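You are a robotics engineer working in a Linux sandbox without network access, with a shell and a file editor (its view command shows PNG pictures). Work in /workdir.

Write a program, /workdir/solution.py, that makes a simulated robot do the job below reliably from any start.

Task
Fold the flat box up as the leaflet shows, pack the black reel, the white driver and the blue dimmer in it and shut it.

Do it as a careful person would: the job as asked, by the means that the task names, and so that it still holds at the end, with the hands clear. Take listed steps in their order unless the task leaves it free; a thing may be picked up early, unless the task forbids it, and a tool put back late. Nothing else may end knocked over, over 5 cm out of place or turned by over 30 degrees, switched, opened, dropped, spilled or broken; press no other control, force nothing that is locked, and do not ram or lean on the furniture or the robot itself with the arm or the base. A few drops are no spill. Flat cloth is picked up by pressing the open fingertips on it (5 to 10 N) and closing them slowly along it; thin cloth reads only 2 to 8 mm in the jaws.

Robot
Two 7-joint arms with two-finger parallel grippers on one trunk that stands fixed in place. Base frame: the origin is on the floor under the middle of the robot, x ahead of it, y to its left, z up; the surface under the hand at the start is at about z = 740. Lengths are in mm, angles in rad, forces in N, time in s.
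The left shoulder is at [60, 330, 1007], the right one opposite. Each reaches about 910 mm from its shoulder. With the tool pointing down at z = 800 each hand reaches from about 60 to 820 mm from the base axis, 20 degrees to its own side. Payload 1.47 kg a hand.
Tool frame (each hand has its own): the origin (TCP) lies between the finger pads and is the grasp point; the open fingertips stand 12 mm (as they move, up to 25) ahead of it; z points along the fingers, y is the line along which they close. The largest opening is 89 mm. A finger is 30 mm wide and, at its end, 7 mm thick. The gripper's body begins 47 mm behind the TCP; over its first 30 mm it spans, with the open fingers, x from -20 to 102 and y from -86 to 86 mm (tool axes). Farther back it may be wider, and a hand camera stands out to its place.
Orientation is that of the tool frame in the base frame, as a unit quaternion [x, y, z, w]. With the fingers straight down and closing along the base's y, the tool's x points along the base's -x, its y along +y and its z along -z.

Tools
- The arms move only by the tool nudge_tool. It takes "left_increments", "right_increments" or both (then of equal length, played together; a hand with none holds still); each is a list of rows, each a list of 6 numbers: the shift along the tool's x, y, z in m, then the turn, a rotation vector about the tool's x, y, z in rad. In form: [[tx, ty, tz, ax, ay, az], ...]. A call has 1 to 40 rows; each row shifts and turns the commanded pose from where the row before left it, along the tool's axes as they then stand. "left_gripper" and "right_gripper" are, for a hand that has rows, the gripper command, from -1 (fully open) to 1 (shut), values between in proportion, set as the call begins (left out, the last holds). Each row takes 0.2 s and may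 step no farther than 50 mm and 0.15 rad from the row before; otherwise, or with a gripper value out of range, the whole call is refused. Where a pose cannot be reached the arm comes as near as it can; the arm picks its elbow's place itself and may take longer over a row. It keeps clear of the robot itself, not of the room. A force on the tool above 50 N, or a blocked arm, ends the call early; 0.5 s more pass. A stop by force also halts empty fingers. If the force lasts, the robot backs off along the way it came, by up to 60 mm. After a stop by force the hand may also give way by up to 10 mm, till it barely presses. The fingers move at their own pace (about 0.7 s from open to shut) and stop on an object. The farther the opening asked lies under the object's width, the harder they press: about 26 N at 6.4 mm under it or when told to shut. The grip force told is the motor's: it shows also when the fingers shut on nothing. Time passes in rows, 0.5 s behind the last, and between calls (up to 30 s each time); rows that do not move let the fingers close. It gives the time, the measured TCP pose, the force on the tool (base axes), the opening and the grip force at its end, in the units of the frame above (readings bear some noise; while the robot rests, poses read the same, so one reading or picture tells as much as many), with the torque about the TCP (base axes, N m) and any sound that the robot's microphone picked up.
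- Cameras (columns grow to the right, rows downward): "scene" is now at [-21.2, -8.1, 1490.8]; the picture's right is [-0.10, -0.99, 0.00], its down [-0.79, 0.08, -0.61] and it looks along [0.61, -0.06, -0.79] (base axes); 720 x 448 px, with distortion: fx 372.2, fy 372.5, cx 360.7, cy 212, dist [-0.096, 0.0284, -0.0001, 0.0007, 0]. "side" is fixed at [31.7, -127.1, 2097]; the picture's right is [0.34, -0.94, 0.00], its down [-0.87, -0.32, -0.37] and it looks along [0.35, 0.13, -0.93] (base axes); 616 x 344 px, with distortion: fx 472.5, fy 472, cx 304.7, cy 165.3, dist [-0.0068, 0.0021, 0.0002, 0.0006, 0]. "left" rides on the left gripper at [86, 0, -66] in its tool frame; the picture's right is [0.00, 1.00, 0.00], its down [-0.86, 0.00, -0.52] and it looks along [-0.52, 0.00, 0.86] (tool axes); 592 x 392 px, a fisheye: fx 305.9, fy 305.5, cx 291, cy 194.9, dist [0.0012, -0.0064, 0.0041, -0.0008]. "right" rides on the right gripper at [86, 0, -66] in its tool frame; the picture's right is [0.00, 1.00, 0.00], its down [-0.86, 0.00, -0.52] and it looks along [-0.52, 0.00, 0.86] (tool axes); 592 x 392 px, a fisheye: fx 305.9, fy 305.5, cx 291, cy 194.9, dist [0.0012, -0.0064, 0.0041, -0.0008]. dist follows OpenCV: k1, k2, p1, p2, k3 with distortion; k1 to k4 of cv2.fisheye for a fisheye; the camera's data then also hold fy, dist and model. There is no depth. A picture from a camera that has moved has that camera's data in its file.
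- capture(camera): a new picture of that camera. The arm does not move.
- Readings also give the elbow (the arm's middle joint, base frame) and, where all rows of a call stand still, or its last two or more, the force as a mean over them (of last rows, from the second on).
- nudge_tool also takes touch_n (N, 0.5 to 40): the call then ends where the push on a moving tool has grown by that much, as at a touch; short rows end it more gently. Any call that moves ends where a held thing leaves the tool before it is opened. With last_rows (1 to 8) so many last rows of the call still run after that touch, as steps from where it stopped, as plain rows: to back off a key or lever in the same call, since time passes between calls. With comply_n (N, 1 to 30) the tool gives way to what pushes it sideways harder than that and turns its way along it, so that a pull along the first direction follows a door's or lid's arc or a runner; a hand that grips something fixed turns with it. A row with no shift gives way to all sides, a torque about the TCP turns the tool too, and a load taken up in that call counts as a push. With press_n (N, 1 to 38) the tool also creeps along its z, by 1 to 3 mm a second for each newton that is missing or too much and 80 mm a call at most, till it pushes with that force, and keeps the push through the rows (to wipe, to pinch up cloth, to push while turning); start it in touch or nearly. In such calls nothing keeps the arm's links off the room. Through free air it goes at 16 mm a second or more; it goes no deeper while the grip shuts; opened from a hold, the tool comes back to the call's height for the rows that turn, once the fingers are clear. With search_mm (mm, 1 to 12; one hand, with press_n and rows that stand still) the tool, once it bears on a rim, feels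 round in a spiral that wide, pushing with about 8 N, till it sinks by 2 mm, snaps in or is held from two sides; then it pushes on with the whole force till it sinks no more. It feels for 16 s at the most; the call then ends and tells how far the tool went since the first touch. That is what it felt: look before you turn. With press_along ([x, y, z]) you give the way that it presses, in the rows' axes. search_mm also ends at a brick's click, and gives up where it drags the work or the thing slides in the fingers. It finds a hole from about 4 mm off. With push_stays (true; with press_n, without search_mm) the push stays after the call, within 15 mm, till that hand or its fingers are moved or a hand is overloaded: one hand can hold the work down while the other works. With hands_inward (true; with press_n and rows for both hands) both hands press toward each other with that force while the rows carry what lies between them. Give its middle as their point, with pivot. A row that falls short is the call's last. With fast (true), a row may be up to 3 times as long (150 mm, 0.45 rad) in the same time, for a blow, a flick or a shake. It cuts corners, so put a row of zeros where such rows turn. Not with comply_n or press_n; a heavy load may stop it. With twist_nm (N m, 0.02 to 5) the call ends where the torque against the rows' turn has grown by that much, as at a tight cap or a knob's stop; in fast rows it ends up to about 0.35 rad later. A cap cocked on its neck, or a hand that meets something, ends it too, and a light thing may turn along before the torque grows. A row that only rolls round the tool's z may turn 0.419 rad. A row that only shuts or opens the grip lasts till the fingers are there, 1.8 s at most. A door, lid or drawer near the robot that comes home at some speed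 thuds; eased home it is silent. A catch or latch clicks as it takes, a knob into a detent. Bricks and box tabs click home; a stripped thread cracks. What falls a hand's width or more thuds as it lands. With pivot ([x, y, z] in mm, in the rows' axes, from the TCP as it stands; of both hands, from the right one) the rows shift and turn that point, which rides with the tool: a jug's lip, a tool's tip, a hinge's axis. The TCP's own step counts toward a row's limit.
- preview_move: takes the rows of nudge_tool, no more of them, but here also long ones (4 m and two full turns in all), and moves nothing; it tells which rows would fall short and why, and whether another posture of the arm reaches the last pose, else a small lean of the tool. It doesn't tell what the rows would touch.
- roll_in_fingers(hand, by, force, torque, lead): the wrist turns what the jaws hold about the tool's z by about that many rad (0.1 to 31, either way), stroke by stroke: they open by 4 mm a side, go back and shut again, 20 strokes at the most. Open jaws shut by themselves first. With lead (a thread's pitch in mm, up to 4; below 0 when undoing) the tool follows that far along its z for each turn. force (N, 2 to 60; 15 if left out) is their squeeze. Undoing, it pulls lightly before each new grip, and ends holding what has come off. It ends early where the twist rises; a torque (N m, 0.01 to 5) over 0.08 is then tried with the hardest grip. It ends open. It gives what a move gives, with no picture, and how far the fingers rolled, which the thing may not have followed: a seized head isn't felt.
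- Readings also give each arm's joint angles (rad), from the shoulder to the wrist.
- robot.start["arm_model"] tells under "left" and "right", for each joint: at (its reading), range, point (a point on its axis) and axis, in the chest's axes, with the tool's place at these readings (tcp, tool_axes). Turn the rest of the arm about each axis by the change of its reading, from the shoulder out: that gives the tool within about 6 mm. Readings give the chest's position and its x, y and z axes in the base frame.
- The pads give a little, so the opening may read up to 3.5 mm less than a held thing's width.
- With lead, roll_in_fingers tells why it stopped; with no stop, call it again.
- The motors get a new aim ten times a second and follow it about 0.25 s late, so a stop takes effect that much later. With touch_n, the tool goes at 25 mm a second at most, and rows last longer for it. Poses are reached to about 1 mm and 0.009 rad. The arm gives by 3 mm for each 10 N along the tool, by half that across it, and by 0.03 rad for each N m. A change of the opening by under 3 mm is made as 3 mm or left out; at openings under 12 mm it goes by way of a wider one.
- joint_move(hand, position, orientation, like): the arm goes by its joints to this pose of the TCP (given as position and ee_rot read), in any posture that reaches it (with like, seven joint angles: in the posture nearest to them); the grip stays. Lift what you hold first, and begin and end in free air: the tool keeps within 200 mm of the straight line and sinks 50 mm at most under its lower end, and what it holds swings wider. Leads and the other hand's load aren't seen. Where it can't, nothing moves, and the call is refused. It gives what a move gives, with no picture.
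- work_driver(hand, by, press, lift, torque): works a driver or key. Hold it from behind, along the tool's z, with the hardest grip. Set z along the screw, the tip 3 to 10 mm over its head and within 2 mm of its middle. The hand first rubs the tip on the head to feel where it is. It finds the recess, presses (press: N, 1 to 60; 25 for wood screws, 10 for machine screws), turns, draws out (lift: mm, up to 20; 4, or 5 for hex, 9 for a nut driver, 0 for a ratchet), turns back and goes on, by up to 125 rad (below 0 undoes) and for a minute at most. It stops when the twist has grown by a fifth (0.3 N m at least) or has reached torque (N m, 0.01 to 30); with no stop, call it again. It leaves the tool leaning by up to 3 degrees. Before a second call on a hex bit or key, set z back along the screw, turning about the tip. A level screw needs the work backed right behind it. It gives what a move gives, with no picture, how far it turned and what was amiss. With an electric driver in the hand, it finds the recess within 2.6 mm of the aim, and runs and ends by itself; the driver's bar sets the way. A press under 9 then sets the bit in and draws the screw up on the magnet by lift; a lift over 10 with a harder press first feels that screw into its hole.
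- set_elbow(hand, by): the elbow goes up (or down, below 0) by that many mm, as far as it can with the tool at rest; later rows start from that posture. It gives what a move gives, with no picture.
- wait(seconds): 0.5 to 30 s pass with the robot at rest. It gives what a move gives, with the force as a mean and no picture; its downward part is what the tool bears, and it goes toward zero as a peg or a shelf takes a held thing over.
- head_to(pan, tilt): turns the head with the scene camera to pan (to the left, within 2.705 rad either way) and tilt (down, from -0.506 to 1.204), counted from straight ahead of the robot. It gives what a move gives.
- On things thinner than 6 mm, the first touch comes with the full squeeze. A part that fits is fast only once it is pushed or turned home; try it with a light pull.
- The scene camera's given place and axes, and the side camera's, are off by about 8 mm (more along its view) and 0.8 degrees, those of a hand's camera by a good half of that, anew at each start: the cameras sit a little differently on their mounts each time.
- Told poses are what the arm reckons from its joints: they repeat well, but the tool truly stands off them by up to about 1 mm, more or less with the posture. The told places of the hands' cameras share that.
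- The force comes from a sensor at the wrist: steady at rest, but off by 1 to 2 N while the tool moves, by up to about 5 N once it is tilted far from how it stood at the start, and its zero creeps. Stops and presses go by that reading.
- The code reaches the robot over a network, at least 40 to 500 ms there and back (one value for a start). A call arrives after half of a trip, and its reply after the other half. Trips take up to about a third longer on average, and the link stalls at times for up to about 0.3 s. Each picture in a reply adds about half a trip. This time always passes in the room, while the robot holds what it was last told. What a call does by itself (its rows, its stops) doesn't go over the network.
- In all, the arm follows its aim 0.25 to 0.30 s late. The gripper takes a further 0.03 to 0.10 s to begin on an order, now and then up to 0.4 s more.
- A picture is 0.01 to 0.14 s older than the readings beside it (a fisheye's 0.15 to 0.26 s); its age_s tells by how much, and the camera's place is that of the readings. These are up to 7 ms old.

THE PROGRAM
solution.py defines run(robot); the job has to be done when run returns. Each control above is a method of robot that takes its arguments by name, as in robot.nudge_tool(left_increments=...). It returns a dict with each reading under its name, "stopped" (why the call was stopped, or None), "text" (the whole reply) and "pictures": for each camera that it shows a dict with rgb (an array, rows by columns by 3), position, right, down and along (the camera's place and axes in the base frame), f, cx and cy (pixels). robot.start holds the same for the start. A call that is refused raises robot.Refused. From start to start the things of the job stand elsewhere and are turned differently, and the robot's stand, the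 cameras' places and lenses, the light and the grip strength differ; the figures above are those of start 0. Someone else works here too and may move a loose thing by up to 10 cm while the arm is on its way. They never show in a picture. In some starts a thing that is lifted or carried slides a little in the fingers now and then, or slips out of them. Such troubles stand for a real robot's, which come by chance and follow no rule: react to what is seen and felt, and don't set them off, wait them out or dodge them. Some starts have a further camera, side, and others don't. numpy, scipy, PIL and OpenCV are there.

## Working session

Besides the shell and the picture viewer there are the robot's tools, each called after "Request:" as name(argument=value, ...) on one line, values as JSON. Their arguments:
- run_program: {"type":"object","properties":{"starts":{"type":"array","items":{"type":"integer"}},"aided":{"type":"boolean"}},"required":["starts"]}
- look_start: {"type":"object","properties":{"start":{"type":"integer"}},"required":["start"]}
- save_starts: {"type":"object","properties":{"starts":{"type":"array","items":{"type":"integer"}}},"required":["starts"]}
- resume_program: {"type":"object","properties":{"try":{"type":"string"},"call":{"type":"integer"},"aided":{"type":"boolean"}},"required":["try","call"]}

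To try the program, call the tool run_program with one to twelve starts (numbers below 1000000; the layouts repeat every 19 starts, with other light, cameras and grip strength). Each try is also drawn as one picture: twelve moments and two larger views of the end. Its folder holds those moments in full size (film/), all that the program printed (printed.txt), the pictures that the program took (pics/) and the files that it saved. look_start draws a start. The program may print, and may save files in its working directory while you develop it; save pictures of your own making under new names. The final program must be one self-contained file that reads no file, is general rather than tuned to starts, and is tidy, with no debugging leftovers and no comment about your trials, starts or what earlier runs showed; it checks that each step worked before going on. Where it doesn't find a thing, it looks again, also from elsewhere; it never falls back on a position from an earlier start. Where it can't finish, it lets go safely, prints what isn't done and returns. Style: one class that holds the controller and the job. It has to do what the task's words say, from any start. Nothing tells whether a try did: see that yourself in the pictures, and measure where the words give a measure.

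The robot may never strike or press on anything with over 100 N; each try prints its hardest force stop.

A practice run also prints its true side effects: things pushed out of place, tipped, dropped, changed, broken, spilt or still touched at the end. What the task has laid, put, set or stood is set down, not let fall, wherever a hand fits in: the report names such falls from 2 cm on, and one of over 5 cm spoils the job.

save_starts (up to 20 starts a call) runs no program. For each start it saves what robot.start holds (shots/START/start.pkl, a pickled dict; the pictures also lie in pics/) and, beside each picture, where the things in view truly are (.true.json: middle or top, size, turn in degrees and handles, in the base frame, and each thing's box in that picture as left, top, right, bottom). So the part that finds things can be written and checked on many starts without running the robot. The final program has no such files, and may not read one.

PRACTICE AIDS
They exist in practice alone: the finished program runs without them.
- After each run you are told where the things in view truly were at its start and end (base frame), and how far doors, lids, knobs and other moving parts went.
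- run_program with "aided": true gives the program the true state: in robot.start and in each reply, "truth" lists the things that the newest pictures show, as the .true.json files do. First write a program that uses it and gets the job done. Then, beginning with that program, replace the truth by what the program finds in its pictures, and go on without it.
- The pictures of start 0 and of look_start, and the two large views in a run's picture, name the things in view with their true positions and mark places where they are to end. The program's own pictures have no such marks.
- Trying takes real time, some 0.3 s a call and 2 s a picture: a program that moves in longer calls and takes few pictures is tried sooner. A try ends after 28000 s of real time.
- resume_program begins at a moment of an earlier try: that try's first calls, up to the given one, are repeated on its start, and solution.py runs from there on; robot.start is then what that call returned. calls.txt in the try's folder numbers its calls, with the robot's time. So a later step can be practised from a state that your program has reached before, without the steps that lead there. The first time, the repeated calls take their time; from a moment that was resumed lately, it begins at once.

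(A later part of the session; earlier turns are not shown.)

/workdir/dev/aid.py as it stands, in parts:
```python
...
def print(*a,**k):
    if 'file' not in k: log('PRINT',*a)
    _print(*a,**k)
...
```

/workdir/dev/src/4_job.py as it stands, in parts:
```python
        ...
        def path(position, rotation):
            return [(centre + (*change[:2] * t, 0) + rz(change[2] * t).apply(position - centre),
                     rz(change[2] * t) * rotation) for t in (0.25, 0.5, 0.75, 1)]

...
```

Request:
run_program(starts=[300,301,302,303,304,305,306,307,308,309])

```text
start 300: the program ran to its end; ended at 1113 s after 465 calls; force stops 0; side effects: none; picture: runs/058_start300/film.png
truly, at the start (base frame, mm): flat box middle [360.0, -9.0, 741.0], turned 5.0 degrees; black reel middle [530.0, -312.0, 748.0], turned 89.0 degrees; flat box inside top [360.0, -7.0, 743.0], turned 5.0 degrees; white driver middle [419.0, -312.0, 749.0], turned -59.0 degrees; blue dimmer middle [263.0, -233.0, 749.0], turned 105.0 degrees; flat box back wall middle [349.0, 102.0, 741.0], turned to -0.0 degrees (shut 90.0, open 0.0); flat box right side middle [466.0, 1.0, 741.0], turned to 0.0 degrees (shut 90.0, open 0.0); flat box right back ear middle [455.0, 111.0, 741.0], turned to 0.0 degrees (shut 90.0, open 0.0); flat box inner wall middle [376.0, -175.0, 741.0], turned to 0.0 degrees (shut 90.0, open 0.0); flat box wall top middle [373.0, -147.0, 741.0], turned to -0.0 degrees (shut 90.0, open 0.0); flat box left side middle [254.0, -19.0, 741.0], turned to 0.0 degrees (shut 90.0, open 0.0); flat box left back ear middle [244.0, 91.0, 741.0], turned to 0.0 degrees (shut 90.0, open 0.0); flat box front wall middle [371.0, -120.0, 741.0], turned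 to -0.0 degrees (shut 90.0, open 0.0); flat box lid middle [339.0, 207.0, 741.0], turned to 0.0 degrees (shut 90.0, open 0.0); flat box right front ear middle [476.0, -111.0, 741.0], turned to -0.0 degrees (shut 90.0, open 0.0); flat box right lid wing middle [435.0, 220.0, 741.0], turned to 0.0 degrees (shut 90.0, open 0.0)
truly, at the end (base frame, mm): flat box middle [427.0, 65.0, 741.0], turned -6.0 degrees; black reel middle [397.0, 96.0, 751.0], turned 82.0 degrees; flat box inside top [428.0, 66.0, 743.0], turned -6.0 degrees; white driver middle [424.0, 29.0, 752.0], turned -6.0 degrees; blue dimmer middle [465.0, 92.0, 752.0], turned 174.0 degrees; white tray middle [410.0, 628.0, 753.0], turned -90.0 degrees
truly, parts that move: flat box back wall turns from 90 (shut) to 0 (open) degrees: -0 at the start, -0.7 to 90.6 on the way, 87.5 at the end; flat box right side turns from 90 (shut) to 0 (open) degrees: 0 at the start, 0 to 160.3 on the way, 91.4 at the end; flat box right back ear turns from 90 (shut) to 0 (open) degrees: 0 at the start, -76.9 to 163.6 on the way, 89.5 at the end; flat box inner wall turns from 90 (shut) to 0 (open) degrees: 0 at the start, 0 to 108.9 on the way, 91.5 at the end; flat box wall top turns from 90 (shut) to 0 (open) degrees: -0 at the start, -0 to 98 on the way, 87.7 at the end; flat box left side turns from 90 (shut) to 0 (open) degrees: 0 at the start, 0 to 158.5 on the way, 91.5 at the end; flat box left back ear turns from 90 (shut) to 0 (open) degrees: 0 at the start, -71 to 163.6 on the way, 89.5 at the end; flat box front wall turns from 90 (shut) to 0 (open) degrees: -0 at the start, -0 to 90.6 on the way, 89.4 at the end
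The box is folded, packed and shut.

start 301: the program ran to its end; ended at 1228 s after 483 calls; force stops 0; side effects: none; picture: runs/058_start301/film.png
truly, at the start (base frame, mm): flat box middle [478.0, 124.0, 741.0], turned -15.0 degrees; black reel middle [486.0, -155.0, 748.0], turned -94.0 degrees; flat box inside top [479.0, 126.0, 743.0], turned -15.0 degrees; white driver middle [671.0, -30.0, 749.0], turned -105.0 degrees; blue dimmer middle [652.0, -139.0, 749.0], turned -10.0 degrees; flat box left side middle [376.0, 152.0, 741.0], turned to -0.0 degrees (shut 90.0, open 0.0); flat box left back ear middle [405.0, 259.0, 741.0], turned to 0.0 degrees (shut 90.0, open 0.0); flat box back wall middle [507.0, 231.0, 741.0], turned to -0.0 degrees (shut 90.0, open 0.0); flat box left front ear middle [346.0, 43.0, 741.0], turned to -0.0 degrees (shut 90.0, open 0.0); flat box front wall middle [449.0, 17.0, 741.0], turned to -0.0 degrees (shut 90.0, open 0.0); flat box right side middle [581.0, 96.0, 741.0], turned to 0.0 degrees (shut 90.0, open 0.0); flat box left lid wing middle [444.0, 362.0, 741.0], turned to 0.0 degrees (shut 90.0, open 0.0); flat box right back ear middle [610.0, 203.0, 741.0], turned to 0.0 degrees (shut 90.0, open 0.0); flat box lid middle [535.0, 334.0, 741.0], turned to 0.0 degrees (shut 90.0, open 0.0); flat box wall top middle [442.0, -10.0, 741.0], turned to -0.0 degrees (shut 90.0, open 0.0); flat box inner wall middle [434.0, -37.0, 741.0], turned to 0.0 degrees (shut 90.0, open 0.0)
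truly, at the end (base frame, mm): flat box middle [477.0, 109.0, 741.0], turned -18.0 degrees; black reel middle [456.0, 147.0, 751.0], turned -112.0 degrees; flat box inside top [478.0, 110.0, 743.0], turned -18.0 degrees; white driver middle [466.0, 76.0, 752.0], turned -18.0 degrees; blue dimmer middle [518.0, 127.0, 752.0], turned -18.0 degrees
truly, parts that move: flat box left side turns from 90 (shut) to 0 (open) degrees: -0 at the start, -0 to 157.7 on the way, 91.1 at the end; flat box left back ear turns from 90 (shut) to 0 (open) degrees: 0 at the start, -68.6 to 164 on the way, 89.6 at the end; flat box back wall turns from 90 (shut) to 0 (open) degrees: -0 at the start, -1 to 90.6 on the way, 87.5 at the end; flat box left front ear turns from 90 (shut) to 0 (open) degrees: -0 at the start, -68.6 to 161.9 on the way, 89.6 at the end; flat box front wall turns from 90 (shut) to 0 (open) degrees: -0 at the start, -0 to 90.6 on the way, 89.4 at the end; flat box right side turns from 90 (shut) to 0 (open) degrees: 0 at the start, 0 to 159.9 on the way, 91.5 at the end; flat box left lid wing turns from 90 (shut) to 0 (open) degrees: 0 at the start, 0 to 160.4 on the way, 93.8 at the end; flat box right back ear turns from 90 (shut) to 0 (open) degrees: 0 at the start, -75.7 to 161.1 on the way, 89.5 at the end
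The box is folded, packed and shut.

start 302: the program ran to its end; ended at 1197 s after 497 calls; force stops 0; side effects: none; picture: runs/058_start302/film.png
truly, at the start (base frame, mm): flat box middle [526.0, 218.0, 741.0], turned 14.0 degrees; black reel middle [441.0, -97.0, 748.0], turned 175.0 degrees; flat box inside top [525.0, 220.0, 743.0], turned 14.0 degrees; white driver middle [619.0, -241.0, 749.0], turned 55.0 degrees; blue dimmer middle [600.0, -66.0, 749.0], turned -147.0 degrees; flat box left side middle [423.0, 193.0, 741.0], turned to 0.0 degrees (shut 90.0, open 0.0); flat box left back ear middle [396.0, 300.0, 741.0], turned to 0.0 degrees (shut 90.0, open 0.0); flat box back wall middle [499.0, 326.0, 741.0], turned to -0.0 degrees (shut 90.0, open 0.0); flat box left front ear middle [450.0, 83.0, 741.0], turned to -0.0 degrees (shut 90.0, open 0.0); flat box front wall middle [553.0, 110.0, 741.0], turned to -0.0 degrees (shut 90.0, open 0.0); flat box right side middle [629.0, 243.0, 741.0], turned to 0.0 degrees (shut 90.0, open 0.0); flat box wall top middle [559.0, 83.0, 741.0], turned to -0.0 degrees (shut 90.0, open 0.0); flat box right back ear middle [602.0, 351.0, 741.0], turned to 0.0 degrees (shut 90.0, open 0.0); flat box left lid wing middle [380.0, 409.0, 741.0], turned to 0.0 degrees (shut 90.0, open 0.0); flat box lid middle [474.0, 429.0, 741.0], turned to 0.0 degrees (shut 90.0, open 0.0); flat box inner wall middle [566.0, 56.0, 741.0], turned to 0.0 degrees (shut 90.0, open 0.0)
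truly, at the end (base frame, mm): flat box middle [430.0, 130.0, 741.0], turned -12.0 degrees; black reel middle [403.0, 165.0, 751.0], turned 163.0 degrees; flat box inside top [430.0, 131.0, 743.0], turned -12.0 degrees; white driver middle [421.0, 95.0, 752.0], turned -12.0 degrees; blue dimmer middle [469.0, 153.0, 752.0], turned 169.0 degrees
truly, parts that move: flat box left side turns from 90 (shut) to 0 (open) degrees: 0 at the start, 0 to 158.4 on the way, 90.7 at the end; flat box left back ear turns from 90 (shut) to 0 (open) degrees: 0 at the start, -71 to 162.2 on the way, 89.5 at the end; flat box back wall turns from 90 (shut) to 0 (open) degrees: -0 at the start, -0.7 to 90.6 on the way, 87.4 at the end; flat box left front ear turns from 90 (shut) to 0 (open) degrees: -0 at the start, -71.1 to 161.6 on the way, 89.6 at the end; flat box front wall turns from 90 (shut) to 0 (open) degrees: -0 at the start, -0 to 90.5 on the way, 89.4 at the end; flat box right side turns from 90 (shut) to 0 (open) degrees: 0 at the start, 0 to 159.6 on the way, 91.5 at the end; flat box wall top turns from 90 (shut) to 0 (open) degrees: -0 at the start, -0 to 98.5 on the way, 86.9 at the end; flat box right back ear turns from 90 (shut) to 0 (open) degrees: 0 at the start, -74.8 to 161.3 on the way, 89.5 at the end
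While trying to pack the blue dimmer: the blue dimmer is not in the jaws
The box is folded, packed and shut.

start 303: the program ran to its end; ended at 1218 s after 470 calls; force stops 0; side effects: none; picture: runs/058_start303/film.png
truly, at the start (base frame, mm): flat box middle [506.0, 172.0, 741.0], turned -12.0 degrees; black reel middle [657.0, -138.0, 748.0], turned 144.0 degrees; flat box inside top [507.0, 174.0, 743.0], turned -12.0 degrees; white driver middle [384.0, -144.0, 749.0], turned 46.0 degrees; blue dimmer middle [556.0, -102.0, 749.0], turned -34.0 degrees; flat box left side middle [403.0, 194.0, 741.0], turned to 0.0 degrees (shut 90.0, open 0.0); flat box left front ear middle [379.0, 84.0, 741.0], turned to -0.0 degrees (shut 90.0, open 0.0); flat box left back ear middle [426.0, 303.0, 741.0], turned to 0.0 degrees (shut 90.0, open 0.0); flat box front wall middle [483.0, 64.0, 741.0], turned to -0.0 degrees (shut 90.0, open 0.0); flat box back wall middle [529.0, 281.0, 741.0], turned to -0.0 degrees (shut 90.0, open 0.0); flat box wall top middle [478.0, 36.0, 741.0], turned to -0.0 degrees (shut 90.0, open 0.0); flat box inner wall middle [472.0, 9.0, 741.0], turned to 0.0 degrees (shut 90.0, open 0.0); flat box right side middle [610.0, 151.0, 741.0], turned to 0.0 degrees (shut 90.0, open 0.0); flat box right front ear middle [587.0, 41.0, 741.0], turned to -0.0 degrees (shut 90.0, open 0.0); flat box right back ear middle [633.0, 259.0, 741.0], turned to 0.0 degrees (shut 90.0, open 0.0); flat box left lid wing middle [458.0, 408.0, 741.0], turned to 0.0 degrees (shut 90.0, open 0.0)
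truly, at the end (base frame, mm): flat box middle [426.0, 143.0, 741.0], turned -13.0 degrees; black reel middle [400.0, 178.0, 751.0], turned 131.0 degrees; flat box inside top [426.0, 145.0, 743.0], turned -13.0 degrees; white driver middle [417.0, 108.0, 752.0], turned -13.0 degrees; blue dimmer middle [465.0, 166.0, 752.0], turned -13.0 degrees
truly, parts that move: flat box left side turns from 90 (shut) to 0 (open) degrees: 0 at the start, 0 to 159.3 on the way, 90.2 at the end; flat box left front ear turns from 90 (shut) to 0 (open) degrees: -0 at the start, -73.7 to 160.3 on the way, 89.6 at the end; flat box left back ear turns from 90 (shut) to 0 (open) degrees: 0 at the start, -73.7 to 161.4 on the way, 89.4 at the end; flat box front wall turns from 90 (shut) to 0 (open) degrees: -0 at the start, -0 to 90.7 on the way, 89.4 at the end; flat box back wall turns from 90 (shut) to 0 (open) degrees: -0 at the start, -1 to 90.7 on the way, 87.5 at the end; flat box wall top turns from 90 (shut) to 0 (open) degrees: -0 at the start, -0 to 98 on the way, 87.6 at the end; flat box inner wall turns from 90 (shut) to 0 (open) degrees: 0 at the start, 0 to 108.9 on the way, 91.5 at the end; flat box right side turns from 90 (shut) to 0 (open) degrees: 0 at the start, 0 to 160.1 on the way, 91.5 at the end
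The box is folded, packed and shut.

start 304: the program ran to its end; ended at 1129 s after 467 calls; force stops 0; side effects: none; picture: runs/058_start304/film.png
truly, at the start (base frame, mm): flat box middle [503.0, 103.0, 741.0], turned 34.0 degrees; black reel middle [529.0, -162.0, 748.0], turned -102.0 degrees; flat box inside top [503.0, 104.0, 743.0], turned 34.0 degrees; white driver middle [731.0, -273.0, 749.0], turned 161.0 degrees; blue dimmer middle [632.0, -182.0, 749.0], turned -84.0 degrees; flat box left side middle [415.0, 44.0, 741.0], turned to 0.0 degrees (shut 90.0, open 0.0); flat box back wall middle [442.0, 196.0, 741.0], turned to -0.0 degrees (shut 90.0, open 0.0); flat box left back ear middle [354.0, 136.0, 741.0], turned to 0.0 degrees (shut 90.0, open 0.0); flat box right side middle [592.0, 162.0, 741.0], turned to -0.0 degrees (shut 90.0, open 0.0); flat box front wall middle [565.0, 11.0, 741.0], turned to -0.0 degrees (shut 90.0, open 0.0); flat box left front ear middle [478.0, -49.0, 741.0], turned to -0.0 degrees (shut 90.0, open 0.0); flat box right back ear middle [530.0, 254.0, 741.0], turned to 0.0 degrees (shut 90.0, open 0.0); flat box wall top middle [581.0, -13.0, 741.0], turned to -0.0 degrees (shut 90.0, open 0.0); flat box lid middle [383.0, 284.0, 741.0], turned to -0.0 degrees (shut 90.0, open 0.0); flat box left lid wing middle [301.0, 233.0, 741.0], turned to 0.0 degrees (shut 90.0, open 0.0); flat box inner wall middle [596.0, -35.0, 741.0], turned to -0.0 degrees (shut 90.0, open 0.0)
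truly, at the end (base frame, mm): flat box middle [480.0, 90.0, 741.0], turned 1.0 degrees; black reel middle [448.0, 117.0, 751.0], turned -101.0 degrees; flat box inside top [480.0, 92.0, 743.0], turned 1.0 degrees; white driver middle [480.0, 54.0, 752.0], turned -179.0 degrees; blue dimmer middle [512.0, 119.0, 752.0], turned 1.0 degrees
truly, parts that move: flat box left side turns from 90 (shut) to 0 (open) degrees: 0 at the start, 0 to 158.8 on the way, 91.1 at the end; flat box back wall turns from 90 (shut) to 0 (open) degrees: -0 at the start, -0.9 to 90.6 on the way, 87.5 at the end; flat box left back ear turns from 90 (shut) to 0 (open) degrees: 0 at the start, -72.3 to 161.8 on the way, 89.5 at the end; flat box right side turns from 90 (shut) to 0 (open) degrees: -0 at the start, -0 to 160 on the way, 91.5 at the end; flat box front wall turns from 90 (shut) to 0 (open) degrees: -0 at the start, -0 to 90.6 on the way, 89.4 at the end; flat box left front ear turns from 90 (shut) to 0 (open) degrees: -0 at the start, -72.3 to 161.5 on the way, 89.6 at the end; flat box right back ear turns from 90 (shut) to 0 (open) degrees: 0 at the start, -75.9 to 163 on the way, 89.5 at the end; flat box wall top turns from 90 (shut) to 0 (open) degrees: -0 at the start, -0 to 98.2 on the way, 87 at the end
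The box is folded, packed and shut.

start 305: the program ran to its end; ended at 1221 s after 477 calls; force stops 0; side effects: none; picture: runs/058_start305/film.png
truly, at the start (base frame, mm): flat box middle [441.0, 150.0, 741.0], turned 38.0 degrees; black reel middle [597.0, -192.0, 748.0], turned -163.0 degrees; flat box inside top [440.0, 151.0, 743.0], turned 38.0 degrees; white driver middle [440.0, -182.0, 749.0], turned 159.0 degrees; blue dimmer middle [323.0, -46.0, 749.0], turned -60.0 degrees; flat box back wall middle [373.0, 238.0, 741.0], turned to -0.0 degrees (shut 90.0, open 0.0); flat box left front ear middle [426.0, -4.0, 741.0], turned to -0.0 degrees (shut 90.0, open 0.0); flat box right side middle [525.0, 215.0, 741.0], turned to -0.0 degrees (shut 90.0, open 0.0); flat box left side middle [357.0, 85.0, 741.0], turned to 0.0 degrees (shut 90.0, open 0.0); flat box right back ear middle [457.0, 302.0, 741.0], turned to 0.0 degrees (shut 90.0, open 0.0); flat box left back ear middle [289.0, 172.0, 741.0], turned to 0.0 degrees (shut 90.0, open 0.0); flat box front wall middle [509.0, 62.0, 741.0], turned to -0.0 degrees (shut 90.0, open 0.0); box leaflet middle [703.0, 209.0, 873.0], turned -80.0 degrees; flat box wall top middle [526.0, 40.0, 741.0], turned to -0.0 degrees (shut 90.0, open 0.0); flat box right front ear middle [593.0, 126.0, 741.0], turned to -0.0 degrees (shut 90.0, open 0.0); flat box inner wall middle [543.0, 18.0, 741.0], turned to 0.0 degrees (shut 90.0, open 0.0)
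truly, at the end (base frame, mm): flat box middle [462.0, 147.0, 741.0], turned 18.0 degrees; black reel middle [424.0, 163.0, 751.0], turned -145.0 degrees; flat box inside top [462.0, 149.0, 743.0], turned 18.0 degrees; white driver middle [474.0, 112.0, 752.0], turned -162.0 degrees; blue dimmer middle [486.0, 185.0, 752.0], turned 18.0 degrees
truly, parts that move: flat box back wall turns from 90 (shut) to 0 (open) degrees: -0 at the start, -0.8 to 90.6 on the way, 87.5 at the end; flat box left front ear turns from 90 (shut) to 0 (open) degrees: -0 at the start, -72.3 to 162.7 on the way, 89.6 at the end; flat box right side turns from 90 (shut) to 0 (open) degrees: -0 at the start, -0 to 160.2 on the way, 91.5 at the end; flat box left side turns from 90 (shut) to 0 (open) degrees: 0 at the start, 0 to 158.8 on the way, 90.4 at the end; flat box right back ear turns from 90 (shut) to 0 (open) degrees: 0 at the start, -76.7 to 162.3 on the way, 89.5 at the end; flat box left back ear turns from 90 (shut) to 0 (open) degrees: 0 at the start, -72.3 to 163.9 on the way, 89.5 at the end; flat box front wall turns from 90 (shut) to 0 (open) degrees: -0 at the start, -0 to 90.7 on the way, 89.4 at the end; flat box wall top turns from 90 (shut) to 0 (open) degrees: -0 at the start, -0 to 98 on the way, 87.9 at the end
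The box is folded, packed and shut.

start 306: the program ran to its end; ended at 1234 s after 502 calls; force stops 0; side effects: none; picture: runs/058_start306/film.png
truly, at the start (base frame, mm): flat box middle [369.0, 78.0, 741.0], turned -9.0 degrees; black reel middle [276.0, -172.0, 748.0], turned -74.0 degrees; flat box inside top [369.0, 79.0, 743.0], turned -9.0 degrees; white driver middle [387.0, -237.0, 749.0], turned -73.0 degrees; blue dimmer middle [533.0, -77.0, 749.0], turned 178.0 degrees; flat box right back ear middle [490.0, 171.0, 741.0], turned to 0.0 degrees (shut 90.0, open 0.0); flat box back wall middle [386.0, 188.0, 741.0], turned to -0.0 degrees (shut 90.0, open 0.0); flat box right side middle [474.0, 62.0, 741.0], turned to 0.0 degrees (shut 90.0, open 0.0); box leaflet middle [647.0, 192.0, 873.0], turned -98.0 degrees; flat box right lid wing middle [497.0, 281.0, 741.0], turned to 0.0 degrees (shut 90.0, open 0.0); flat box lid middle [402.0, 293.0, 741.0], turned to 0.0 degrees (shut 90.0, open 0.0); flat box left back ear middle [281.0, 203.0, 741.0], turned to 0.0 degrees (shut 90.0, open 0.0); flat box left side middle [264.0, 94.0, 741.0], turned to 0.0 degrees (shut 90.0, open 0.0); flat box right front ear middle [457.0, -49.0, 741.0], turned to -0.0 degrees (shut 90.0, open 0.0); flat box front wall middle [352.0, -32.0, 741.0], turned to -0.0 degrees (shut 90.0, open 0.0); flat box wall top middle [348.0, -60.0, 741.0], turned to -0.0 degrees (shut 90.0, open 0.0)
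truly, at the end (base frame, mm): flat box middle [386.0, 97.0, 741.0], turned 12.0 degrees; black reel middle [349.0, 116.0, 751.0], turned -63.0 degrees; flat box inside top [386.0, 99.0, 743.0], turned 12.0 degrees; white driver middle [394.0, 60.0, 752.0], turned 12.0 degrees; blue dimmer middle [413.0, 131.0, 752.0], turned 12.0 degrees; white tray middle [410.0, 628.0, 753.0], turned -90.0 degrees
truly, parts that move: flat box right back ear turns from 90 (shut) to 0 (open) degrees: 0 at the start, -75.4 to 163 on the way, 89.5 at the end; flat box back wall turns from 90 (shut) to 0 (open) degrees: -0 at the start, -0.5 to 90.7 on the way, 87.5 at the end; flat box right side turns from 90 (shut) to 0 (open) degrees: 0 at the start, 0 to 159.8 on the way, 91.5 at the end; flat box right lid wing turns from 90 (shut) to 0 (open) degrees: 0 at the start, 0 to 163.4 on the way, 94.2 at the end; flat box lid turns from 90 (shut) to 0 (open) degrees: 0 at the start, 0 to 93.3 on the way, 93.3 at the end; flat box left back ear turns from 90 (shut) to 0 (open) degrees: 0 at the start, -70.7 to 161.2 on the way, 89.5 at the end; flat box left side turns from 90 (shut) to 0 (open) degrees: 0 at the start, 0 to 158.3 on the way, 90.9 at the end; flat box right front ear turns from 90 (shut) to 0 (open) degrees: -0 at the start, -75.4 to 162 on the way, 89.6 at the end
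The box is folded, packed and shut.

start 307: the program ran to its end; ended at 1172 s after 486 calls; force stops 0; side effects: none; picture: runs/058_start307/film.png
truly, at the start (base frame, mm): flat box middle [585.0, -3.0, 741.0], turned 2.0 degrees; black reel middle [512.0, -359.0, 748.0], turned -20.0 degrees; flat box inside top [585.0, -1.0, 743.0], turned 2.0 degrees; white driver middle [634.0, -277.0, 749.0], turned 106.0 degrees; blue dimmer middle [721.0, -249.0, 749.0], turned 7.0 degrees; flat box left back ear middle [474.0, 103.0, 741.0], turned to 0.0 degrees (shut 90.0, open 0.0); flat box left side middle [479.0, -7.0, 741.0], turned to 0.0 degrees (shut 90.0, open 0.0); flat box left lid wing middle [480.0, 213.0, 741.0], turned to 0.0 degrees (shut 90.0, open 0.0); flat box inner wall middle [591.0, -169.0, 741.0], turned to 0.0 degrees (shut 90.0, open 0.0); flat box left front ear middle [483.0, -120.0, 741.0], turned to -0.0 degrees (shut 90.0, open 0.0); flat box back wall middle [580.0, 108.0, 741.0], turned to -0.0 degrees (shut 90.0, open 0.0); flat box wall top middle [590.0, -142.0, 741.0], turned to -0.0 degrees (shut 90.0, open 0.0); flat box front wall middle [589.0, -114.0, 741.0], turned to -0.0 degrees (shut 90.0, open 0.0); flat box lid middle [576.0, 214.0, 741.0], turned to 0.0 degrees (shut 90.0, open 0.0); flat box right back ear middle [686.0, 112.0, 741.0], turned to 0.0 degrees (shut 90.0, open 0.0); flat box lid flap middle [572.0, 315.0, 741.0], turned to 0.0 degrees (shut 90.0, open 0.0)
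truly, at the end (base frame, mm): flat box middle [482.0, -18.0, 741.0], turned -1.0 degrees; black reel middle [450.0, 8.0, 751.0], turned -20.0 degrees; flat box inside top [482.0, -16.0, 743.0], turned -1.0 degrees; white driver middle [483.0, -55.0, 752.0], turned -180.0 degrees; blue dimmer middle [515.0, 9.0, 752.0], turned -1.0 degrees; flat box wall top middle [481.0, -102.0, 791.0], turned to 88.8 degrees (shut 90.0, open 0.0); flat box left front ear middle [429.0, -101.0, 766.0], turned to 89.6 degrees (shut 90.0, open 0.0); flat box lid flap middle [481.0, -93.0, 773.0], turned to 87.6 degrees (shut 90.0, open 0.0); flat box front wall middle [481.0, -105.0, 766.0], turned to 89.4 degrees (shut 90.0, open 0.0); flat box inner wall middle [481.0, -98.0, 766.0], turned to 90.3 degrees (shut 90.0, open 0.0)
truly, parts that move: flat box left back ear turns from 90 (shut) to 0 (open) degrees: 0 at the start, -71.3 to 164.1 on the way, 89.5 at the end; flat box left side turns from 90 (shut) to 0 (open) degrees: 0 at the start, 0 to 158.5 on the way, 91 at the end; flat box left lid wing turns from 90 (shut) to 0 (open) degrees: 0 at the start, 0 to 161.7 on the way, 94.6 at the end; flat box inner wall turns from 90 (shut) to 0 (open) degrees: 0 at the start, 0 to 109.1 on the way, 90.3 at the end; flat box left front ear turns from 90 (shut) to 0 (open) degrees: -0 at the start, -71.4 to 162.8 on the way, 89.6 at the end; flat box back wall turns from 90 (shut) to 0 (open) degrees: -0 at the start, -1 to 90.7 on the way, 87.4 at the end; flat box wall top turns from 90 (shut) to 0 (open) degrees: -0 at the start, -0 to 98.1 on the way, 88.8 at the end; flat box front wall turns from 90 (shut) to 0 (open) degrees: -0 at the start, -0 to 90.7 on the way, 89.4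 at the end
While trying to pack the white driver: the white driver is not in the jaws
The box is folded, packed and shut.

start 308: the program ran to its end; ended at 1281 s after 509 calls; force stops 0; side effects: none; picture: runs/058_start308/film.png
truly, at the start (base frame, mm): flat box middle [425.0, 66.0, 741.0], turned 21.0 degrees; black reel middle [376.0, -230.0, 748.0], turned -141.0 degrees; flat box inside top [425.0, 67.0, 743.0], turned 21.0 degrees; white driver middle [691.0, -87.0, 749.0], turned 136.0 degrees; blue dimmer middle [582.0, -162.0, 749.0], turned 121.0 degrees; flat box right back ear middle [485.0, 207.0, 741.0], turned to 0.0 degrees (shut 90.0, open 0.0); flat box right side middle [525.0, 103.0, 741.0], turned to 0.0 degrees (shut 90.0, open 0.0); flat box back wall middle [386.0, 170.0, 741.0], turned to -0.0 degrees (shut 90.0, open 0.0); flat box right lid wing middle [437.0, 306.0, 741.0], turned to 0.0 degrees (shut 90.0, open 0.0); box leaflet middle [709.0, 244.0, 873.0], turned -81.0 degrees; flat box lid middle [348.0, 269.0, 741.0], turned to 0.0 degrees (shut 90.0, open 0.0); flat box right front ear middle [564.0, -2.0, 741.0], turned to -0.0 degrees (shut 90.0, open 0.0); flat box left back ear middle [287.0, 132.0, 741.0], turned to 0.0 degrees (shut 90.0, open 0.0); flat box left side middle [326.0, 28.0, 741.0], turned to 0.0 degrees (shut 90.0, open 0.0); flat box front wall middle [465.0, -38.0, 741.0], turned to -0.0 degrees (shut 90.0, open 0.0); flat box left lid wing middle [258.0, 238.0, 741.0], turned to 0.0 degrees (shut 90.0, open 0.0)
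truly, at the end (base frame, mm): flat box middle [386.0, 71.0, 741.0], turned 5.0 degrees; black reel middle [351.0, 96.0, 751.0], turned -136.0 degrees; flat box inside top [385.0, 73.0, 743.0], turned 5.0 degrees; white driver middle [389.0, 35.0, 752.0], turned 5.0 degrees; blue dimmer middle [417.0, 103.0, 752.0], turned -175.0 degrees
truly, parts that move: flat box right back ear turns from 90 (shut) to 0 (open) degrees: 0 at the start, -76.7 to 164 on the way, 89.5 at the end; flat box right side turns from 90 (shut) to 0 (open) degrees: 0 at the start, 0 to 160.2 on the way, 91.5 at the end; flat box back wall turns from 90 (shut) to 0 (open) degrees: -0 at the start, -0.8 to 90.5 on the way, 87.5 at the end; flat box right lid wing turns from 90 (shut) to 0 (open) degrees: 0 at the start, 0 to 163.4 on the way, 95 at the end; flat box lid turns from 90 (shut) to 0 (open) degrees: 0 at the start, 0 to 93 on the way, 93 at the end; flat box right front ear turns from 90 (shut) to 0 (open) degrees: -0 at the start, -76.8 to 161.5 on the way, 89.6 at the end; flat box left back ear turns from 90 (shut) to 0 (open) degrees: 0 at the start, -69.6 to 160 on the way, 89.5 at the end; flat box left side turns from 90 (shut) to 0 (open) degrees: 0 at the start, 0 to 158 on the way, 90.8 at the end
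While trying to pack the blue dimmer: the blue dimmer is not in the jaws
The box is folded, packed and shut.

start 309: the program ran to its end; ended at 1027 s after 454 calls; force stops 0; side effects: none; picture: runs/058_start309/film.png
truly, at the start (base frame, mm): flat box middle [391.0, 52.0, 741.0], turned 18.0 degrees; black reel middle [395.0, -204.0, 748.0], turned 39.0 degrees; flat box inside top [391.0, 53.0, 743.0], turned 18.0 degrees; white driver middle [284.0, -215.0, 749.0], turned -97.0 degrees; blue dimmer middle [521.0, -209.0, 749.0], turned -27.0 degrees; flat box right side middle [492.0, 84.0, 741.0], turned to 0.0 degrees (shut 90.0, open 0.0); flat box right front ear middle [527.0, -23.0, 741.0], turned to -0.0 degrees (shut 90.0, open 0.0); box leaflet middle [689.0, 92.0, 873.0], turned -78.0 degrees; flat box front wall middle [425.0, -54.0, 741.0], turned to -0.0 degrees (shut 90.0, open 0.0); flat box right back ear middle [458.0, 190.0, 741.0], turned to 0.0 degrees (shut 90.0, open 0.0); flat box wall top middle [434.0, -81.0, 741.0], turned to -0.0 degrees (shut 90.0, open 0.0); flat box back wall middle [357.0, 158.0, 741.0], turned to -0.0 degrees (shut 90.0, open 0.0); flat box inner wall middle [442.0, -107.0, 741.0], turned to 0.0 degrees (shut 90.0, open 0.0); flat box left side middle [290.0, 19.0, 741.0], turned to 0.0 degrees (shut 90.0, open 0.0); flat box left front ear middle [325.0, -88.0, 741.0], turned to -0.0 degrees (shut 90.0, open 0.0); flat box left back ear middle [257.0, 125.0, 741.0], turned to 0.0 degrees (shut 90.0, open 0.0)
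truly, at the end (base frame, mm): flat box middle [423.0, 99.0, 741.0], turned 0.0 degrees; black reel middle [391.0, 125.0, 751.0], turned 40.0 degrees; flat box inside top [423.0, 101.0, 743.0], turned 0.0 degrees; white driver middle [424.0, 62.0, 752.0], turned -180.0 degrees; blue dimmer middle [457.0, 125.0, 752.0], turned 0.0 degrees; white tray middle [410.0, 628.0, 753.0], turned -90.0 degrees
truly, parts that move: flat box right side turns from 90 (shut) to 0 (open) degrees: 0 at the start, 0 to 159.9 on the way, 91.5 at the end; flat box right front ear turns from 90 (shut) to 0 (open) degrees: -0 at the start, -75.7 to 159.9 on the way, 89.6 at the end; flat box front wall turns from 90 (shut) to 0 (open) degrees: -0 at the start, -0 to 90.6 on the way, 89.4 at the end; flat box right back ear turns from 90 (shut) to 0 (open) degrees: 0 at the start, -75.7 to 162.5 on the way, 89.5 at the end; flat box wall top turns from 90 (shut) to 0 (open) degrees: -0 at the start, -0 to 98 on the way, 87.2 at the end; flat box back wall turns from 90 (shut) to 0 (open) degrees: -0 at the start, -0.9 to 90.7 on the way, 87.5 at the end; flat box inner wall turns from 90 (shut) to 0 (open) degrees: 0 at the start, 0 to 109 on the way, 92 at the end; flat box left side turns from 90 (shut) to 0 (open) degrees: 0 at the start, 0 to 157.7 on the way, 91.5 at the end
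The box is folded, packed and shut.
```

```bash
cd /workdir && ls runs | tail -15 && ls runs/058_start300* && python3 -c "
from PIL import Image
import glob
for f in sorted(glob.glob('runs/058*/film.png')):
    print(f, Image.open(f).size)
" && wc -l solution.py && md5sum solution.py
```

```text
057_start123
057_start132
057_start155
057_start172
057_start97
058_start300
058_start301
058_start302
058_start303
058_start304
058_start305
058_start306
058_start307
058_start308
058_start309
calls.txt
film
film.png
pics
printed.txt
solution.py
runs/058_start300/film.png (1280, 1000)
runs/058_start301/film.png (1280, 1000)
runs/058_start302/film.png (1280, 1000)
runs/058_start303/film.png (1280, 1000)
runs/058_start304/film.png (1280, 1000)
runs/058_start305/film.png (1280, 1000)
runs/058_start306/film.png (1280, 1000)
runs/058_start307/film.png (1280, 1000)
runs/058_start308/film.png (1280, 1000)
runs/058_start309/film.png (1280, 1000)
1387 solution.py
09cf125e615219d83702f5f7b0f75a06  solution.py
```

View /workdir/runs/058_start300/film.png

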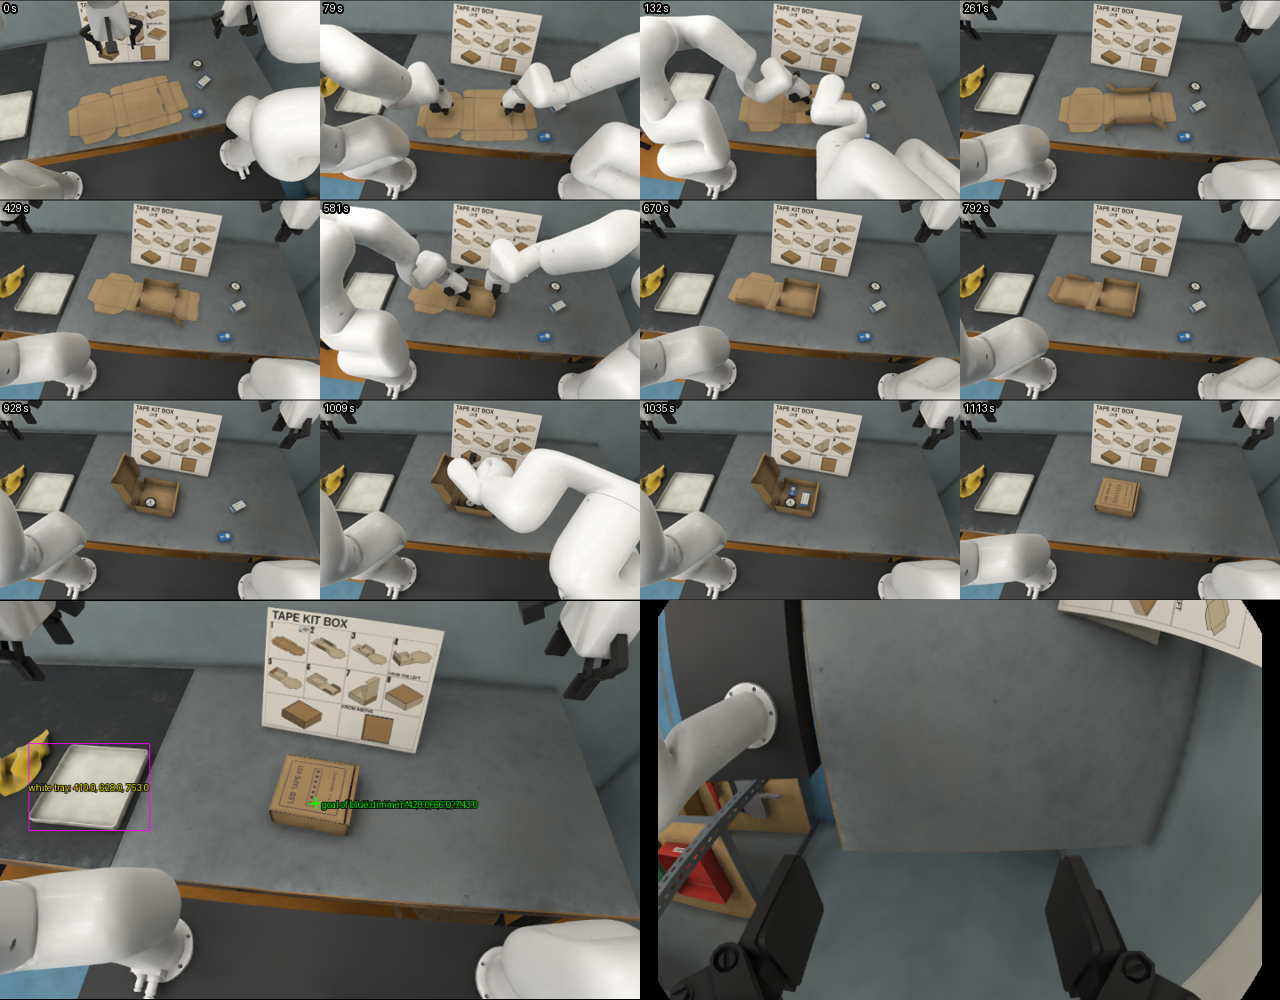

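```bash
cd /workdir && ls runs/058_start300/film runs/058_start300/pics | head -80; md5sum runs/058_start30*/solution.py; cat runs/058_start302/printed.txt
```

```text
runs/058_start300/film:
00_0s.png
01_79s.png
02_132s.png
03_261s.png
04_429s.png
05_581s.png
06_670s.png
07_792s.png
08_928s.png
09_1009s.png
10_1035s.png
11_1113s.png

runs/058_start300/pics:
000_left.json
000_left.png
000_right.json
000_right.png
000_scene.json
000_scene.png
000_side.json
000_side.png
005_scene.json
005_scene.png
008_left.json
008_left.png
010_left.json
010_left.png
013_left.json
013_left.png
016_left.json
016_left.png
021_right.json
021_right.png
024_right.json
024_right.png
026_right.json
026_right.png
029_right.json
029_right.png
031_scene.json
031_scene.png
032_scene.json
032_scene.png
035_left.json
035_left.png
036_right.json
036_right.png
049_scene.json
049_scene.png
053_left.json
053_left.png
054_right.json
054_right.png
083_scene.json
083_scene.png
085_left.json
085_left.png
088_scene.json
088_scene.png
091_left.json
091_left.png
092_right.json
092_right.png
120_scene.json
120_scene.png
122_left.json
122_left.png
124_scene.json
124_scene.png
127_left.json
127_left.png
128_right.json
128_right.png
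142_scene.json
142_scene.png
144_left.json
144_left.png
146_scene.json
09cf125e615219d83702f5f7b0f75a06  runs/058_start300/solution.py
09cf125e615219d83702f5f7b0f75a06  runs/058_start301/solution.py
09cf125e615219d83702f5f7b0f75a06  runs/058_start302/solution.py
09cf125e615219d83702f5f7b0f75a06  runs/058_start303/solution.py
09cf125e615219d83702f5f7b0f75a06  runs/058_start304/solution.py
09cf125e615219d83702f5f7b0f75a06  runs/058_start305/solution.py
09cf125e615219d83702f5f7b0f75a06  runs/058_start306/solution.py
09cf125e615219d83702f5f7b0f75a06  runs/058_start307/solution.py
09cf125e615219d83702f5f7b0f75a06  runs/058_start308/solution.py
09cf125e615219d83702f5f7b0f75a06  runs/058_start309/solution.py
While trying to pack the blue dimmer: the blue dimmer is not in the jaws
The box is folded, packed and shut.
```

```bash
cd /workdir && cat > dev/ends.py <<'EOF'
import sys, glob, json, os
import numpy as np
from PIL import Image, ImageDraw
run = sys.argv[1]
tiles = []
for d in sorted(glob.glob(f'runs/{run}_start*')):
    film = np.array(Image.open(d + '/film.png').convert('RGB'))
    big = film[600:, :640].astype(int)
    g = (big[..., 1] > 230) & (big[..., 0] < 40) & (big[..., 2] < 40)
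    ys, xs = np.nonzero(g)
    frames = sorted(glob.glob(d + '/film/*.png'))
    last = Image.open(frames[-1]).convert('RGB')
    k = last.size[0] / 640
    if len(xs):
        x0 = xs.min() + 5; y0 = np.median(ys[xs < xs.min() + 3])
    else:
        x0, y0 = 320, 200
    cx, cy = x0 * k, y0 * k - 12
    scenes = sorted(glob.glob(d + '/pics/*_scene.png'))
    row = []
    for f in (scenes[-int(sys.argv[2])], frames[-1]):
        im = Image.open(f).convert('RGB')
        kk = im.size[0] / last.size[0]
        t = im.crop((int((cx - 80) * kk), int((cy - 70) * kk), int((cx + 80) * kk), int((cy + 60) * kk))).resize((400, 325), Image.LANCZOS)
        ImageDraw.Draw(t).text((4, 4), os.path.basename(d) + ' ' + os.path.basename(f), fill=(255, 255, 0))
        row.append(np.array(t))
    tiles.append(np.hstack(row))
if len(tiles) % 2: tiles.append(np.zeros_like(tiles[0]))
Image.fromarray(np.vstack([np.hstack(tiles[i:i + 2]) for i in range(0, len(tiles), 2)])).save('dev/a.png')
EOF
ls runs/058_start300/pics/*.png | tail -12; python3 dev/ends.py 058 2
```

```text
runs/058_start300/pics/450_right.png
runs/058_start300/pics/452_scene.png
runs/058_start300/pics/454_right.png
runs/058_start300/pics/462_scene.png
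runs/058_start300/pics/463_right.png
runs/058_start300/pics/470_scene.png
runs/058_start300/pics/472_right.png
runs/058_start300/pics/474_scene.png
runs/058_start300/pics/477_left.png
runs/058_start300/pics/478_right.png
runs/058_start300/pics/502_scene.png
runs/058_start300/pics/504_right.png
```

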